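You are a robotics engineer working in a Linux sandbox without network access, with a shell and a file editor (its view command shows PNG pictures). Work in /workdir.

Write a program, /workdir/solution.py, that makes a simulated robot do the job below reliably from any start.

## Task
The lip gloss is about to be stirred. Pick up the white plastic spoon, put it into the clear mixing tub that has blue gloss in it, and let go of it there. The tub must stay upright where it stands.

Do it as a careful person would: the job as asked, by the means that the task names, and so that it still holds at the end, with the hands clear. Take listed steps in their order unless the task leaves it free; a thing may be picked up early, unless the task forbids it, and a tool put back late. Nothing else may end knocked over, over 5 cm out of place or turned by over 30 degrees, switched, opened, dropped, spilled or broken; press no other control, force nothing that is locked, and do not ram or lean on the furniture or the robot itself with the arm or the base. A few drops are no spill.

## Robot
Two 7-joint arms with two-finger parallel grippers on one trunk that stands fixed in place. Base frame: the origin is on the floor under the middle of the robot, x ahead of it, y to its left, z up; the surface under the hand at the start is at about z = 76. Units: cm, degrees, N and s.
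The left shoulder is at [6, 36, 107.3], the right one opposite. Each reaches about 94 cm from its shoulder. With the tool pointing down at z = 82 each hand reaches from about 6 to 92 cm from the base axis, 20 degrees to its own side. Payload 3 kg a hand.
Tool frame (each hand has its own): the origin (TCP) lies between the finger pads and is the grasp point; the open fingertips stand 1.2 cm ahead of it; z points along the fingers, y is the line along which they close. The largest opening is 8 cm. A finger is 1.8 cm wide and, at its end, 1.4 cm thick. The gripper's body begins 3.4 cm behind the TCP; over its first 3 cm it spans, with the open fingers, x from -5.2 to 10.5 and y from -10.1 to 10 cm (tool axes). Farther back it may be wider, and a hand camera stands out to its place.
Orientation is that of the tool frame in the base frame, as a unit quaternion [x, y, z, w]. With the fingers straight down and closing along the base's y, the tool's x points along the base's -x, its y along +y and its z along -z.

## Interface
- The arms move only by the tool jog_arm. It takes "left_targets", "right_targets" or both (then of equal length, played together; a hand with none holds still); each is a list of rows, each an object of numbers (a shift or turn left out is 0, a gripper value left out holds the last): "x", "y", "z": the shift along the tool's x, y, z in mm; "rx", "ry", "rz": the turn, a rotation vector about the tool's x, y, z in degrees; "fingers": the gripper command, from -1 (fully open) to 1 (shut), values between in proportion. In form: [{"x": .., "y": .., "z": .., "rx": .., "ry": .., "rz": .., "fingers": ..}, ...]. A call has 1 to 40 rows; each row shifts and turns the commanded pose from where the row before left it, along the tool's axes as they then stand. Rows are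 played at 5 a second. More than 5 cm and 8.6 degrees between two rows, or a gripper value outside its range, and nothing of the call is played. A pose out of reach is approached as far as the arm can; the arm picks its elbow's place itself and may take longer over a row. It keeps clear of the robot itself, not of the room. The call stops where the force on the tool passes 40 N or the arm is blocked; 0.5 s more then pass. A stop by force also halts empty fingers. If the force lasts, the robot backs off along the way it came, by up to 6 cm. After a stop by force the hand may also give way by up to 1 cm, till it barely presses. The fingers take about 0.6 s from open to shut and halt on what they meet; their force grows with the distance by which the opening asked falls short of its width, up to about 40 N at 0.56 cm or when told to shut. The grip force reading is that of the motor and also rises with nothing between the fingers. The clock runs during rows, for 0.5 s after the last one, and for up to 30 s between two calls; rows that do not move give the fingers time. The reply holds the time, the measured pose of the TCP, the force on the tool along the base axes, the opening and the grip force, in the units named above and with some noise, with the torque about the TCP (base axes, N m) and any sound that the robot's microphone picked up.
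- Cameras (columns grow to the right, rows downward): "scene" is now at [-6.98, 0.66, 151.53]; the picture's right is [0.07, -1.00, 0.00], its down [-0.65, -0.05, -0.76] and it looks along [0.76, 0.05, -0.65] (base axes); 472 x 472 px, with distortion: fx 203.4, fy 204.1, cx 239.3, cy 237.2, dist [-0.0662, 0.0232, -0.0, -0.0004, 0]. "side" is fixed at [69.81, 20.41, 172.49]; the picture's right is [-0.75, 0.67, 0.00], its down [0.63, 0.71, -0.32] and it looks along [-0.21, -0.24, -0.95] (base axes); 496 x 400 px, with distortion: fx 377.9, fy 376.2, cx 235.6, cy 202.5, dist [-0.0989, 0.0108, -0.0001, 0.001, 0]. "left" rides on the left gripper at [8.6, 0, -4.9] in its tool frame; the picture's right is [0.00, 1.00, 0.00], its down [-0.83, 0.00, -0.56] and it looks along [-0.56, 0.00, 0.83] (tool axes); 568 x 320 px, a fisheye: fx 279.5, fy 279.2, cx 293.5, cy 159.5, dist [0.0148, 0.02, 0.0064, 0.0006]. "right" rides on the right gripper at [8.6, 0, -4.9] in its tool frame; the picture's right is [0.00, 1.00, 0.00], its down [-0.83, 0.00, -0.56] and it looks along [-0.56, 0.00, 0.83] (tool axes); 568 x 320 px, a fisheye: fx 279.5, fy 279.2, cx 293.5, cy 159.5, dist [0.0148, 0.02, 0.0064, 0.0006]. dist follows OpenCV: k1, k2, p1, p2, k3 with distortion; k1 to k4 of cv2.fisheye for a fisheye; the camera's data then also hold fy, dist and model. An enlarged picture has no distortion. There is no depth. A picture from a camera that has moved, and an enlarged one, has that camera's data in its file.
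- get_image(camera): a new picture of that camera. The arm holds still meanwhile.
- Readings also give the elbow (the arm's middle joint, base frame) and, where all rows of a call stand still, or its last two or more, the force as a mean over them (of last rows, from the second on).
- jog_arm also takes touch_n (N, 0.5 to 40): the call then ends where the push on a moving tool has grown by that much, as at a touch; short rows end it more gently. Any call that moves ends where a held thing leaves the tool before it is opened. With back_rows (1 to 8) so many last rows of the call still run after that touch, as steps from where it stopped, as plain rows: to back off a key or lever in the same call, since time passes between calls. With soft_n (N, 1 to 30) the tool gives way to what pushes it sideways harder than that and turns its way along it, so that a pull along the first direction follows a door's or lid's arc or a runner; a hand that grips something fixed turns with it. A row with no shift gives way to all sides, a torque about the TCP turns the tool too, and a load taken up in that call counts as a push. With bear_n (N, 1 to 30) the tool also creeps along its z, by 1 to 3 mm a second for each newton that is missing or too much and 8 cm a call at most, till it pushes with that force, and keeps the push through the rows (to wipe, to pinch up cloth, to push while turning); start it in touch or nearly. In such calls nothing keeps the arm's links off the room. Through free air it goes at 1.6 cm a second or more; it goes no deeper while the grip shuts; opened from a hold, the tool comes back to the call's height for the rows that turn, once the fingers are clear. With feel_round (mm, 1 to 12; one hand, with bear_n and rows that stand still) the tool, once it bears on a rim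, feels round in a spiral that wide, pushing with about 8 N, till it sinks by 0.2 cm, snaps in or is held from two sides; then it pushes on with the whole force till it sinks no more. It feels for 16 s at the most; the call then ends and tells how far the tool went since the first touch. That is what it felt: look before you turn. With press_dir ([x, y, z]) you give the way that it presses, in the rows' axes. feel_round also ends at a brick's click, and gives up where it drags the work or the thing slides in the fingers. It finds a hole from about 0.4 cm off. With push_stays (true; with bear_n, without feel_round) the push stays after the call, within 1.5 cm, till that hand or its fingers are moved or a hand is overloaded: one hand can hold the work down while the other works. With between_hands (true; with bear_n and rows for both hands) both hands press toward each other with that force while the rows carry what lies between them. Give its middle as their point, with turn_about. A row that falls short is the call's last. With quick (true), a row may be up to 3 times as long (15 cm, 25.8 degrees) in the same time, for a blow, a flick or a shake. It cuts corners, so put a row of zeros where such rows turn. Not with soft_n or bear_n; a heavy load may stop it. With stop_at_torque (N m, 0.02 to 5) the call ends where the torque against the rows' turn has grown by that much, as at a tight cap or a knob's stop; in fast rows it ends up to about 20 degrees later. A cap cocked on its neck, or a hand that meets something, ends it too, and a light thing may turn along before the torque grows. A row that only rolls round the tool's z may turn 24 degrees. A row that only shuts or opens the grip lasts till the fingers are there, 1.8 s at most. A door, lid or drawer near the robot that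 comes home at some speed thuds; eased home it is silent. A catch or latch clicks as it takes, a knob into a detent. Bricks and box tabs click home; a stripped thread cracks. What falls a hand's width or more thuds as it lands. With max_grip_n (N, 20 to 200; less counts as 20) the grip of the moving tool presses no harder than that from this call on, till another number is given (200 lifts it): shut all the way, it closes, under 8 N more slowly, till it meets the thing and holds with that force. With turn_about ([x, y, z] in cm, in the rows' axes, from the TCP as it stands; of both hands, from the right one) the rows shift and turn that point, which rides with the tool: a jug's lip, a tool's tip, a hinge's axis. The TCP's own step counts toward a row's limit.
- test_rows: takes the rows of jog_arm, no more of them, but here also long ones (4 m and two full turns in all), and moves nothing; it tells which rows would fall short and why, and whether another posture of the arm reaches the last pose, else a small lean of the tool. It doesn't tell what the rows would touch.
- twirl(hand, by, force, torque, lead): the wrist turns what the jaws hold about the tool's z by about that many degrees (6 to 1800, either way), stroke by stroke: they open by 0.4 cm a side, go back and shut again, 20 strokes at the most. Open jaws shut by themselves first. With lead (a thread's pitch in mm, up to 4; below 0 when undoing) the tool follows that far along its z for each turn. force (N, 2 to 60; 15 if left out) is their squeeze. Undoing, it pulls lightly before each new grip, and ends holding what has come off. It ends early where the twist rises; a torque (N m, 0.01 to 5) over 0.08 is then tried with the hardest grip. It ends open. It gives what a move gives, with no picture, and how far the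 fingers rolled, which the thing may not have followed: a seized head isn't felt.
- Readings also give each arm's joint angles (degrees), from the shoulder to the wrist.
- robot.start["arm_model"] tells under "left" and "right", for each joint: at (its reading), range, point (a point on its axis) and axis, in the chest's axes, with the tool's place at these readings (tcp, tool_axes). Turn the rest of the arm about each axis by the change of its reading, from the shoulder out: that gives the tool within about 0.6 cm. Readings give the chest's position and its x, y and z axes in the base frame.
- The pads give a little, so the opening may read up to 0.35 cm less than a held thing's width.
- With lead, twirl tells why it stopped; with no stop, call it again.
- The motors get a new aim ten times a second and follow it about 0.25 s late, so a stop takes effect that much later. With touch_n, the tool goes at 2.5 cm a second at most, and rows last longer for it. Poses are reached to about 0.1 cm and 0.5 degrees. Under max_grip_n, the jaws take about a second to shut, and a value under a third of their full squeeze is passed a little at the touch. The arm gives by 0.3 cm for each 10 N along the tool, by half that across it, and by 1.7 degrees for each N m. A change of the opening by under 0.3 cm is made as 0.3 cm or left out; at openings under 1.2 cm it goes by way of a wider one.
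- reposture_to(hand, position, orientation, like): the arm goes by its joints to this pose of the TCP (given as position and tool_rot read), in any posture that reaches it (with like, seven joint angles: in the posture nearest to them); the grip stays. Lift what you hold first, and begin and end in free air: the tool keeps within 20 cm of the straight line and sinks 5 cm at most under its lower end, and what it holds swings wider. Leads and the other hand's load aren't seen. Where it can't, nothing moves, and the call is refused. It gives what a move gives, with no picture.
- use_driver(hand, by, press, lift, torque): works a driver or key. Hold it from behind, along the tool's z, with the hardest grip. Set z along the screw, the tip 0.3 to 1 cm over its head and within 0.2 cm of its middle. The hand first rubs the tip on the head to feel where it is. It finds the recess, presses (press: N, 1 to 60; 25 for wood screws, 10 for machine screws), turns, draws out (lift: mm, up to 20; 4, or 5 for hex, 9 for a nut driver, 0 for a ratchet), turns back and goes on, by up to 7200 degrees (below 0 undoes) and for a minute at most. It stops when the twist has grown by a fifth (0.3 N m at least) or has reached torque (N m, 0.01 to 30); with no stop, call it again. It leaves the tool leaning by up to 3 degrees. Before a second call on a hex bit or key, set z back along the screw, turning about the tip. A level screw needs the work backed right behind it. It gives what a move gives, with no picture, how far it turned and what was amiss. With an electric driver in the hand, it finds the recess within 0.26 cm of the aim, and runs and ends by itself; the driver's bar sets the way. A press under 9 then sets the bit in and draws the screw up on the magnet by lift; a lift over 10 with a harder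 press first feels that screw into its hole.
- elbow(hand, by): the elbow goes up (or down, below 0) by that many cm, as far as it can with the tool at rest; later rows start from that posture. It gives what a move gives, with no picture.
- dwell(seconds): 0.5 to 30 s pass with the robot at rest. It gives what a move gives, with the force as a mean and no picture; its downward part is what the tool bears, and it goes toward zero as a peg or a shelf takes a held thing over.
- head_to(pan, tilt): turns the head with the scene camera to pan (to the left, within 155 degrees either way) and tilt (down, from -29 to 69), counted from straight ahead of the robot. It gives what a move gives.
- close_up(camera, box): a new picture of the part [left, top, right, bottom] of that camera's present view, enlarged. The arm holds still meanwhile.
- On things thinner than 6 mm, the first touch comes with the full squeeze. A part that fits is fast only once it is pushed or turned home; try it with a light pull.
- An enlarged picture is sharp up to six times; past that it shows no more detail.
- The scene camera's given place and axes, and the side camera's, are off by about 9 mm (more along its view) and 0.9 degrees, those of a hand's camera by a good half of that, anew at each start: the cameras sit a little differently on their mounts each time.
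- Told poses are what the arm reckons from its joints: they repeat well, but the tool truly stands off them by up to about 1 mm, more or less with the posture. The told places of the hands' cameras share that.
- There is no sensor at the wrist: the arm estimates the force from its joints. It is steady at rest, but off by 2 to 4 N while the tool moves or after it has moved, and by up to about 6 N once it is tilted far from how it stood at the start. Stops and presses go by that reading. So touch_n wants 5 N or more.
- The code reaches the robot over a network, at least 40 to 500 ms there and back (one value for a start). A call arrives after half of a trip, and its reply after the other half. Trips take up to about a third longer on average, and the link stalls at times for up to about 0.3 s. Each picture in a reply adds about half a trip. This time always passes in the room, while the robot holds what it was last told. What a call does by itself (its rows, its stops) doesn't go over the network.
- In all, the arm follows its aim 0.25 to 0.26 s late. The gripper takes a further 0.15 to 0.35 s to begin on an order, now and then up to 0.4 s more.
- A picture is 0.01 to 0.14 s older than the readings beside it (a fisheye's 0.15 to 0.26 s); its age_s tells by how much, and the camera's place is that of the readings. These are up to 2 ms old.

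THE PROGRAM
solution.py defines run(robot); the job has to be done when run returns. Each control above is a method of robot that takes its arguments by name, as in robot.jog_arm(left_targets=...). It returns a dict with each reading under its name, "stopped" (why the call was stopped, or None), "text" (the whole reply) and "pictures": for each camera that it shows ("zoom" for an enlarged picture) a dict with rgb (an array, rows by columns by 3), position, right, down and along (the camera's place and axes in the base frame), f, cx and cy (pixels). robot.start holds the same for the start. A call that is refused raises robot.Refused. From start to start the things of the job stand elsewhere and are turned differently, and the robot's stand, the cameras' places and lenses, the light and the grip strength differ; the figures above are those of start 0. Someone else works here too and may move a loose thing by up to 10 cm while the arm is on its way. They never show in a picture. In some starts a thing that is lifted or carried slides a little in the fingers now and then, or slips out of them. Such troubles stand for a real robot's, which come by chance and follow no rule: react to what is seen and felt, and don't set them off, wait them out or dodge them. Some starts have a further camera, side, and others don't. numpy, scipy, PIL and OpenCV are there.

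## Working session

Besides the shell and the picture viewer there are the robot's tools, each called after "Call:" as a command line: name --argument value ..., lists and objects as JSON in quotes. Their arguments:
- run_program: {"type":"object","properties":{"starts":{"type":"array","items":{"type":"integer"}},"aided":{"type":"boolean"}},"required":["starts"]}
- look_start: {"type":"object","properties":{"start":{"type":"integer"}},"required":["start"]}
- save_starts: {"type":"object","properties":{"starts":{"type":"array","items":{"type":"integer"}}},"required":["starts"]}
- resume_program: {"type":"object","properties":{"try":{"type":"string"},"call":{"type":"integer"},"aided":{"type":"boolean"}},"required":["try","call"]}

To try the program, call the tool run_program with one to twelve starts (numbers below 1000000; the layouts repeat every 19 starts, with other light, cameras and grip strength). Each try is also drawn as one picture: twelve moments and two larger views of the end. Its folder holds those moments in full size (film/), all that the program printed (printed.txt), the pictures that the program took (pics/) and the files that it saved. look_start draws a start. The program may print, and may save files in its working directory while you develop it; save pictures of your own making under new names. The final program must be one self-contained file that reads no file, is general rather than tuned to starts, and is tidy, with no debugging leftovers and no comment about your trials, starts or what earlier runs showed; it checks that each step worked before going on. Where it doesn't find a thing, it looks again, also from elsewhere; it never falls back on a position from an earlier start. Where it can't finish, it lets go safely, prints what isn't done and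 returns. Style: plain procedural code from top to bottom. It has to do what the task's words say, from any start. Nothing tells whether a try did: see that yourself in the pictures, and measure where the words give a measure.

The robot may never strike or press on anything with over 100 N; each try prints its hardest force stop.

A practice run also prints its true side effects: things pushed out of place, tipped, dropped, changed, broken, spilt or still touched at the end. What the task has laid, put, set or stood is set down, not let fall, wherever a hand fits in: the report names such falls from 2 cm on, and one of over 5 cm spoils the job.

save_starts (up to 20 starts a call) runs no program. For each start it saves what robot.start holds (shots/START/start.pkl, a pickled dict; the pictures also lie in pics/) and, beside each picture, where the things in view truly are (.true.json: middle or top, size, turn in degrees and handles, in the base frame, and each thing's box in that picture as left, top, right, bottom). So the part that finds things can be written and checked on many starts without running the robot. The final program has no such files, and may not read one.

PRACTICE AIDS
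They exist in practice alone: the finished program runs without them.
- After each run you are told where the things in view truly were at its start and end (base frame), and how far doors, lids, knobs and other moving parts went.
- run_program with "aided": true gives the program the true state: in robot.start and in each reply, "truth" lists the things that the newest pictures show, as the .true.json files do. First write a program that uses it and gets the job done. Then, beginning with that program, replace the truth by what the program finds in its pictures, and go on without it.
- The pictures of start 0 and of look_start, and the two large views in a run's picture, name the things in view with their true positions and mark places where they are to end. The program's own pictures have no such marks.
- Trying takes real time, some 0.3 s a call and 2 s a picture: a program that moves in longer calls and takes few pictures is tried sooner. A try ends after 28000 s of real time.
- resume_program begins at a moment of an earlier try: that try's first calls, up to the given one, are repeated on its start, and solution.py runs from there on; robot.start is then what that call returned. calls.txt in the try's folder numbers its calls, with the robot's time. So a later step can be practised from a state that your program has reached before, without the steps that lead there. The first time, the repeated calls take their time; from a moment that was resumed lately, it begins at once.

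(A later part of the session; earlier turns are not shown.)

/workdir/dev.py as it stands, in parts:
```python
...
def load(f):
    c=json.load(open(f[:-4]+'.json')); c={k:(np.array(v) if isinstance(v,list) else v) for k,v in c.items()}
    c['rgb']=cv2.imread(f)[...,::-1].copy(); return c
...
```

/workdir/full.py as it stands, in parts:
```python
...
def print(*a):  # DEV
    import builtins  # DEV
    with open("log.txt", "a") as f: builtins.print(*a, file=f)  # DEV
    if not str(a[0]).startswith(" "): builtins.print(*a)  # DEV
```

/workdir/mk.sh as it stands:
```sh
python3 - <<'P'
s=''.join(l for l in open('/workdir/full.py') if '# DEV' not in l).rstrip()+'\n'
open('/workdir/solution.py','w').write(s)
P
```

```bash
cd /workdir && sh mk.sh && python3 - <<'E'
import json,glob,cv2,numpy as np,ast
R=set()
for f in glob.glob('shots/*/pics/000_scene.json'):
    c=json.load(open(f)); h,w=cv2.imread(f[:-5]+'.png').shape[:2]
    R.add((w,h,round(np.degrees(np.arctan(w/2/c['f']))),c.get('model')))
print(sorted(R,key=str))
R=set()
for f in glob.glob('shots/*/pics/000_left.json'):
    c=json.load(open(f)); h,w=cv2.imread(f[:-5]+'.png').shape[:2]
    R.add((w,h,round(c['f'],-1),c.get('model')))
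print(sorted(R,key=str))
src=open('solution.py').read(); t=ast.parse(src)
names=[n.id for n in ast.walk(t) if isinstance(n,ast.Name) and isinstance(n.ctx,ast.Load)]
for n in t.body:
    if isinstance(n,ast.FunctionDef):
        if n.name not in names and n.name!='run': print('unused fn',n.name)
        loads={m.id for m in ast.walk(n) if isinstance(m,ast.Name) and isinstance(m.ctx,ast.Load)}
        for m in ast.walk(n):
            if isinstance(m,ast.Name) and isinstance(m.ctx,ast.Store) and m.id not in loads and m.id!='_': print('unused var',n.name,m.id)
            if isinstance(m,ast.arg) and m.arg not in loads: print('unused arg',n.name,m.arg)
    if isinstance(n,ast.Assign) and n.targets[0].id not in names: print('unused const',n.targets[0].id)
E
sed -n '1,70p' solution.py; sed -n '/^def towel_beside/,/^def hand_frame/p' solution.py; sed -n '/^def survey/,$p' solution.py
```

```text
[(472, 472, 42, 'radial'), (472, 472, 43, 'radial'), (472, 472, 44, 'radial'), (472, 472, 45, 'radial'), (472, 472, 46, 'radial'), (472, 472, 47, 'radial'), (472, 472, 48, 'radial'), (472, 472, 49, 'radial'), (472, 472, 50, 'radial'), (472, 472, 51, 'radial')]
[(568, 320, 280.0, 'fisheye')]
"""Put the white plastic spoon into the clear tub that holds the blue gloss.

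Lengths are in cm and angles in degrees. A hand's pose is (position, yaw, tilt): yaw is the heading of the side
of the hand that faces away from its camera, and tilt lowers that side. A spoon's pose is (bowl, yaw, pitch):
bowl is the point under its bowl, yaw is the heading from handle to bowl, and pitch raises the handle.
"""
import itertools

import cv2
import numpy as np
from scipy import ndimage
from scipy.spatial.transform import Rotation

UP = np.array([0.0, 0.0, 1.0])
TABLE = 76.0
WORK_AREA = np.array([60.0, 0.0, TABLE])
TOWEL_LEVEL = TABLE + 0.6
TRAVEL_LEVEL = TABLE + 15.0
ATTEMPTS = 16

SIDES = {"left": 1, "right": -1}
SHOULDERS = {hand: np.array([6.0, 36.0 * side, 107.3]) for hand, side in SIDES.items()}
PARK = np.array([38.0, 42.0, 112.0])
PARK_JOINTS = [0, -43, 0, 150, 0, 73, 0]
WRIST_SWING = 165.0
FINGERTIP = 1.2
OPEN = 3.2
WIDE = 4.4
# The hand's outermost points, in the tool frame: fingers, body, the box on its back and the camera.
HAND_POINTS = np.array(
    [[x, y, z] for x in (-0.9, 0.9) for y, z in [(-5.5, -2.6), (-3.6, 1.2), (3.6, 1.2), (5.5, -2.6)]]
    + [[x, y, z] for x in (-2.5, 2.5) for y in np.linspace(-10, 10, 9) for z in (-3.4, -6)]
    + [[x, y, z] for x in (-5.2, 7, 11) for y in (-2.5, 0, 2.5) for z in (-4.5, -6, -8.5)])
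# One side of what a held spoon's handle and the fingers cover in the hand's own picture.
HELD_OUTLINE = np.array([
    [6.5, 0.65, 1.0], [1.3, 0.65, 1.0], [0.9, 0.6, 1.15], [0.9, 2, 1.15], [0.9, 2.1, -0.3], [0.9, 5, -3]])

GLOSS_LEVEL = TABLE + 1.4
GLOSS_HALF_SIZES = np.array([4.35, 4.7])
RIM_LEVEL = TABLE + 7.4
RIM_RADIUS = 7.8
FOOT_RADIUS = 5.4
WALL_SLOPE = 0.42
TIP_FROM_MIDDLE = 3.3

# The spoon's outline: distance from the bowl's tip, half width, height over what it lies on.
SPOON = np.array([
    [0.0, 0.05, 0.7], [0.2, 0.35, 0.7], [0.7, 0.72, 0.7], [1.2, 0.97, 0.7], [1.9, 1.16, 0.7], [2.9, 1.22, 0.7],
    [3.4, 1.17, 0.7], [3.9, 0.95, 0.67], [4.5, 0.6, 0.65], [5.2, 0.45, 0.68], [6.3, 0.41, 0.85], [7.3, 0.43, 0.8],
    [8.3, 0.45, 0.7], [9.3, 0.46, 0.6], [10.3, 0.48, 0.5], [11.0, 0.49, 0.44], [11.7, 0.5, 0.37], [12.4, 0.51, 0.3],
    [13.0, 0.52, 0.25], [13.5, 0.52, 0.2], [13.95, 0.38, 0.17], [14.15, 0.2, 0.15], [14.2, 0.05, 0.15]])
WHOLE_SPOON = np.split(np.arange(len(SPOON)), [3, 7, 10, 15, 20])
ABOVE_GLOSS = WHOLE_SPOON[2:]
BEHIND_FINGERS = WHOLE_SPOON[4:]
# The bluest that white plastic looks (log red, green, blue); under a warmer cast it still stands out from wood.
WHITE_TINT = np.array([0.0, 0.11, 0.38])
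BOWL_AT = 2.4
GRIP_AT = 9.0
# A grasp is (distance from the spoon's tip, turn of the hand against the spoon, lean of the hand).
GRASPS = list(itertools.product((GRIP_AT, 5.5, 12.8, BOWL_AT), (0, 180, 35, -35, 145, -145), (0, -20, 20, -40, 40)))
PLAIN_GRASP = (GRIP_AT, 0, 0)
# Where the hand goes to look at the spoon: (height over its middle, shift toward the hand's camera).
HIGH_LOOKS = [(20, 5), (17, 2)]
LOW_LOOKS = [(10, 1.5), (10, 2.5), (12, 4), (10, 1.5)]

readings = {}
hand_yaws = {}
camera_shifts = {}
misses = []

def towel_beside(pic, spoon, position, yaw):
    """Whether fingers closing at that place would sweep over something darker and greyer than the wood."""
    white = np.nanmedian(colours_at(pic, np.array([spoon_point(spoon, at, 0.6) for at in range(1, 13)])), axis=0)
    sweep = np.array([x * heading(yaw) + y * heading(yaw + 90)
                      for x in (-1.4, 0, 1.4) for y in (-3.3, -2.4, -1.5, 1.5, 2.4, 3.3)])
    darker = white - colours_at(pic, np.array([*position[:2], TOWEL_LEVEL]) + sweep)
    return (darker @ [2, 0, -1] > -0.08).sum() > 1


def held_spoon(pic, position, axes):
    """The held spoon's tip (tool frame) and droop, from how its handle shows; None if it doesn't sit as it should."""
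    handle = np.array(list(itertools.product(np.linspace(1.5, 3.5, 5), (-0.25, 0, 0.25), [1.0])))
    white = whiteness(pic, np.median(colours_at(pic, position + handle @ axes.T), axis=0))
    yaw, tilt = np.degrees([np.arctan2(-axes[0, 1], axes[1, 1]), np.arctan2(axes[2, 0], -axes[2, 2])])

    def poses(offsets):
        slides, shifts, droops = offsets.T
        grips = position + np.stack([slides, shifts, 0 * slides + FINGERTIP], 1) @ axes.T
        return grips + (GRIP_AT - BOWL_AT) * spoon_axes(yaw, tilt + droops)[:, :, 0], yaw, tilt + droops

    def score(offsets):
        return spoon_match(pic, white, *poses(offsets), 0.06, BEHIND_FINGERS)

    best, value = search(score, [1, 0.07, 12], 3000)
    bowls, _, pitches = poses(best[None])
    if value < 0.35 or not -1.5 < best[0] < 1.5 or not -14 < best[2] < 32:
        return None
    return (spoon_point((bowls[0], yaw, pitches[0]), 0, SPOON[0, 2]) - position) @ axes, best[2]


# ---------------------------------------------------------------- the arms

def hand_frame(hand):
def survey(robot):
    """The tub's middle, the spoon's pose (each None if it shows nowhere) and an overview of the table."""
    tub = spoon = overview = None
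    for pics in table_views(robot):
        overview, half = (pics[0], 48) if overview is None else (overview, 70)
        if tub is None:
            tub, _ = max((find_gloss(pic, WORK_AREA, 60) for pic in pics), key=lambda found: found[1])
        if spoon is None:
            fits = [find_spoon(pic, WORK_AREA - [8, 0, 0], half) for pic in pics]
            found, score = max(fits, key=lambda fit: fit[1])
            spoon = found if score > 0.68 else None
        if tub is not None and spoon is not None:
            break
    return tub, spoon, overview


def grasp_pose(hand, spoon, grasp):
    """The hand's pose for that grasp, with the fingertips level with the spoon's underside."""
    from_tip, turn, lean = grasp
    _, yaw, pitch = spoon
    position = spoon_point(spoon, from_tip, np.abs(heading(lean)) @ [FINGERTIP, 0.9, 0])
    return position, wrist_yaw(hand, position, yaw + turn), lean + pitch * np.cos(np.radians(turn))


def backed(pose, distance):
    """The pose drawn back along the fingers."""
    position, yaw, tilt = pose
    return position - tool_rotation(yaw, tilt).apply([0, 0, distance]), yaw, tilt


def stays_clear(pose, spoon, tub):
    """Whether the hand, coming to the pose along its fingers, keeps off the tub and its body off the table."""
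    outline = tool_rotation(*pose[1:]).apply(HAND_POINTS)
    points = np.array([backed(pose, distance)[0] + outline for distance in range(9)])
    low = points[points[..., 2] < RIM_LEVEL + 0.6]
    wall = np.minimum(FOOT_RADIUS + WALL_SLOPE * (low[:, 2] - TABLE), RIM_RADIUS)
    return (apart(low, tub) > wall + 0.6).all() and points[0, 8:, 2].min() > spoon[0][2] + 0.6


def awkwardness(grasp):
    """Low for an upright grasp square to the middle of the handle; high at a place where grasps keep missing."""
    from_tip, turn, lean = grasp
    slant = 40 * (turn % 180 > 0) + abs(lean) * (4 if from_tip == BOWL_AT else 1)
    return 6 * abs(from_tip - GRIP_AT) + slant + 100 * (misses.count(from_tip) // 2)


def choose_grasp(robot, hands, spoon, tub, spare_reach):
    """The first of the hands that has room and reach for the plainest possible grasp, and that grasp; or two Nones."""
    for grasp, hand in itertools.product(sorted(GRASPS, key=awkwardness), hands):
        position, yaw, tilt = grasp_pose(hand, spoon, grasp)
        if apart(position, SHOULDERS[hand]) < 86 and stays_clear((position, yaw, tilt), spoon, tub):
            farther = (position + spare_reach * heading(bearing(SHOULDERS[hand], position)), yaw, tilt)
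            if in_reach(robot, hand, [backed(farther, 14), farther]):
                return hand, grasp
    return None, None


def sight(robot, hand, spoon, tub, grasp, places, tolerance):
    """Look from the places till the spoon shows about where expected. Gives spoon, tub, grasp and picture, or None."""
    for height, behind in places:
        middle, (_, yaw, tilt) = spoon_middle(spoon), grasp_pose(hand, spoon, (*grasp[:2], 0))
        move(robot, hand, [(middle + tool_rotation(yaw, tilt).apply([behind, 0, -height]), yaw, tilt)])
        if readings["stopped"]:
            return None
        pic = look(robot, hand)
        found, score = find_spoon(pic, np.array([*middle[:2], TABLE]), 8 + height)
        if score < 0.55:
            continue
        gloss, _ = find_gloss(pic, tub, 15)
        spoon, tub = found, tub if gloss is None else gloss
        _, grasp = choose_grasp(robot, [hand], spoon, tub, 0)
        if grasp is None:
            return None
        if apart(spoon_middle(spoon), middle) < tolerance:
            return spoon, tub, grasp, pic
    return None


def pick_up(robot, hand, spoon, tub, grasp, pic):
    """Lower the fingers round the spoon till they touch what it lies on, and grip; tells whether they hold it."""
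    pose = grasp_pose(hand, spoon, grasp)
    sink = 0.0 if spoon[2] else 0.6
    if towel_beside(pic, spoon, *pose[:2]):
        # Fingertips pressed into the towel would pinch it, and drag it along with the tub.
        sink = min(sink, spoon_point(spoon, grasp[0])[2] - TOWEL_LEVEL + 0.07 * min(len(misses), 3))
    if grasp[0] == BOWL_AT or grasp[1] % 180:
        set_fingers(robot, hand, WIDE)
    if not move(robot, hand, [backed(pose, 9 + abs(pose[2]) / 12), backed(pose, 1.4)], step=2.5):
        return False
    if not move(robot, hand, [(pose[0] - sink * UP, *pose[1:])], step=0.11, touch_n=6):
        position = hand_pose(hand)[0]
        if not readings["stopped"] or np.linalg.norm(position - pose[0]) > 1.2:
            return False
        move(robot, hand, [(position + 0.1 * UP, *pose[1:])])
    set_fingers(robot, hand, 0)
    if not holding(hand):
        set_fingers(robot, hand, OPEN)
    middle = spoon_middle(spoon)
    if 5 < apart(middle, tub) < 17:
        # Draw out from under the overhanging rim.
        move(robot, hand, [(hand_pose(hand)[0] + 5 * heading(bearing(tub, middle)) + 3 * UP, *pose[1:])], step=1)
    return holding(hand)


def passing_level(start, end, tub, low):
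    """The height at which to carry the spoon from start to end: over the tub's rim if the way comes near it."""
    return max(start[2], TRAVEL_LEVEL if apart(np.linspace(start, end, 9), tub).min() < 22 else low)


def carry(robot, hand, tub, way):
    """Lift the spoon clear and take it through the poses; tells whether it is still in the hand and nothing was met."""
    if not holding(hand):
        return False
    position, yaw, tilt = hand_pose(hand)
    clear = passing_level(position, way[0][0], tub, TABLE + 4.5)
    move(robot, hand, [(np.array([*position[:2], clear]), yaw, tilt)] + way, step=3)
    return holding(hand) and not readings["stopped"]


def lay_down(robot, hand, tub, spots, yaw, tilt):
    """Lay the spoon on the first of the spots at which the fingers feel a surface, and let go."""
    for spot in spots:
        turned, level = wrist_yaw(hand, spot, yaw), passing_level(hand_pose(hand)[0], spot, tub, TABLE + 8)
        carry(robot, hand, tub, [(np.array([*spot[:2], level]), turned, tilt)])
        if not holding(hand):
            break
        if move(robot, hand, [(np.array([*spot[:2], TABLE + 3.5]), turned, tilt)], step=1, touch_n=8):
            move(robot, hand, [(np.array([*spot[:2], TABLE + 0.5]), turned, tilt)], step=0.17, touch_n=6)
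        if readings["stopped"]:
            position, turned, _ = hand_pose(hand)
            move(robot, hand, [(position + 0.2 * UP, turned, tilt)])
            break
    set_fingers(robot, hand, OPEN)


def tub_view(hand, tub):
    """The pose from which the hand's camera looks down into the tub, with a held spoon's bowl toward the shoulder."""
    yaw = bearing(SHOULDERS[hand], tub) - 180 * SIDES[hand]
    return np.array([*tub[:2], TRAVEL_LEVEL + 2]) + 3.5 * heading(yaw), yaw, 30.0


def release_pose(robot, hand, tub, pic):
    """The hand's pose with the held spoon's bowl in the gloss and its handle just over the far rim, or None."""
    held = held_spoon(pic, *hand_frame(hand))
    if held is None:
        return None
    tip, droop = held
    yaw = tub_view(hand, tub)[1]
    for pitch in (39, 45, 51, 57):
        tilt = min(pitch - droop, 53)
        position = tub + TIP_FROM_MIDDLE * heading(yaw) - 0.1 * UP - tool_rotation(yaw, tilt).apply(tip)
        farther = position - heading(yaw)
        if in_reach(robot, hand, [(farther + 8.5 * UP, yaw, tilt), (farther, yaw, tilt)]):
            return position, yaw, tilt
    return None


def put_in(robot, hand, tub):
    """Lower the held spoon into the tub and let go, if it gets there. Gives the tub's middle as last seen."""
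    for _ in range(5):
        if not carry(robot, hand, tub, [tub_view(hand, tub)]):
            break
        view = look(robot, hand)
        gloss, _ = find_gloss(view, tub, 22)
        if gloss is None:
            break
        centred, tub = apart(gloss, tub) < 4.5, gloss
        if not centred:
            continue
        pose = release_pose(robot, hand, tub, view)
        if pose is None:
            break
        if not move(robot, hand, [(pose[0] + 8.5 * UP, *pose[1:])], step=2):
            continue
        pic = look(robot, hand)
        pose = release_pose(robot, hand, tub, pic)
        if pose is None or not gloss_stayed(view, pic, tub):
            continue
        move(robot, hand, [(pose[0] + 8 * UP, *pose[1:]), pose], step=0.5, touch_n=7)
        arrived = holding(hand) and np.linalg.norm(hand_pose(hand)[0] - pose[0]) < 1.2
        if arrived and gloss_stayed(view, look(robot, hand), tub):
            set_fingers(robot, hand, 2.6)
            break
    return tub


def spoon_in_tub(robot, hand, tub):
    """Look into the tub with the empty hand; tells whether the spoon shows inside."""
    rise(robot, hand, TRAVEL_LEVEL)
    if readings[hand + "_opening"] < 2:
        set_fingers(robot, hand, OPEN)
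    for lift in (0, 5):
        position, yaw, tilt = tub_view(hand, tub)
        move(robot, hand, [(position + lift * UP, yaw, tilt)])
        pic = look(robot, hand)
        gloss, _ = find_gloss(pic, tub, 22)
        if gloss is not None:
            tub = gloss
            spoon, score = find_spoon(pic, tub - 0.5 * UP, 6, ABOVE_GLOSS)
            if score > 0.68 and apart(spoon_middle(spoon), tub) < 4.5:
                return True
    return False


def deliver(robot, hand, tub):
    """Carry the spoon to the tub and set it down in it. Gives the tub's middle and whether the spoon is seen inside."""
    position, yaw, _ = tub_view(hand, tub)
    if not carry(robot, hand, tub, [(position + 20 * heading(yaw) - 2 * UP, yaw, 0.0)]):
        return tub, False
    tub = put_in(robot, hand, tub)
    return tub, not holding(hand) and spoon_in_tub(robot, hand, tub)


def run(robot):
    readings.update(robot.start)
    hand_yaws.clear()
    misses.clear()
    camera_shifts.update({hand: (np.zeros(3), 0.5) for hand in SIDES})
    home, trouble = None, "the spoon could not be brought there"

    for _ in range(ATTEMPTS):
        for hand in SIDES:
            park(robot, hand)
        tub, spoon, overview = survey(robot)
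        if tub is None:
            trouble = "the tub with the blue gloss was not found"
            break
        hands = sorted(SIDES, key=lambda hand: apart(SHOULDERS[hand], tub))
        placer = hands[0]
        if spoon is None or apart(spoon_middle(spoon), tub) < 9:
            if spoon_in_tub(robot, placer, tub):
                trouble = None
                break
            park(robot, placer)
        if spoon is None:
            trouble = "the white spoon was not found"
            break

        # The hand nearer to the tub takes the spoon if it can; otherwise the other one brings it within its reach.
        hand, grasp = choose_grasp(robot, hands, spoon, tub, 3)
        if hand is None:
            trouble = "neither hand can get at the spoon"
            break
        far_view = sight(robot, hand, spoon, tub, grasp, HIGH_LOOKS, 20)
        near_view = far_view and sight(robot, hand, *far_view[:3], LOW_LOOKS, 2)
        if near_view is None:
            continue
        spoon, tub, grasp, pic = near_view
        if not pick_up(robot, hand, spoon, tub, grasp, pic):
            misses.append(grasp[0])
            continue
        misses.clear()
        home = spoon_middle(spoon) if home is None else home

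        if hand == placer and grasp == PLAIN_GRASP and spoon[2] == 0:
            tub, inside = deliver(robot, hand, tub)
            if inside:
                trouble = None
                break
        if holding(hand):
            spot = bare_spot(overview, hand_pose(hand)[0], home, tub, {hand, placer})
            lay_down(robot, hand, tub, [spot, home], 0.0, grasp[2])

    for hand in SIDES:
        park(robot, hand)
    print(f"Not done: the spoon is not in the tub; {trouble}." if trouble else "Done: the spoon is in the tub.")
```

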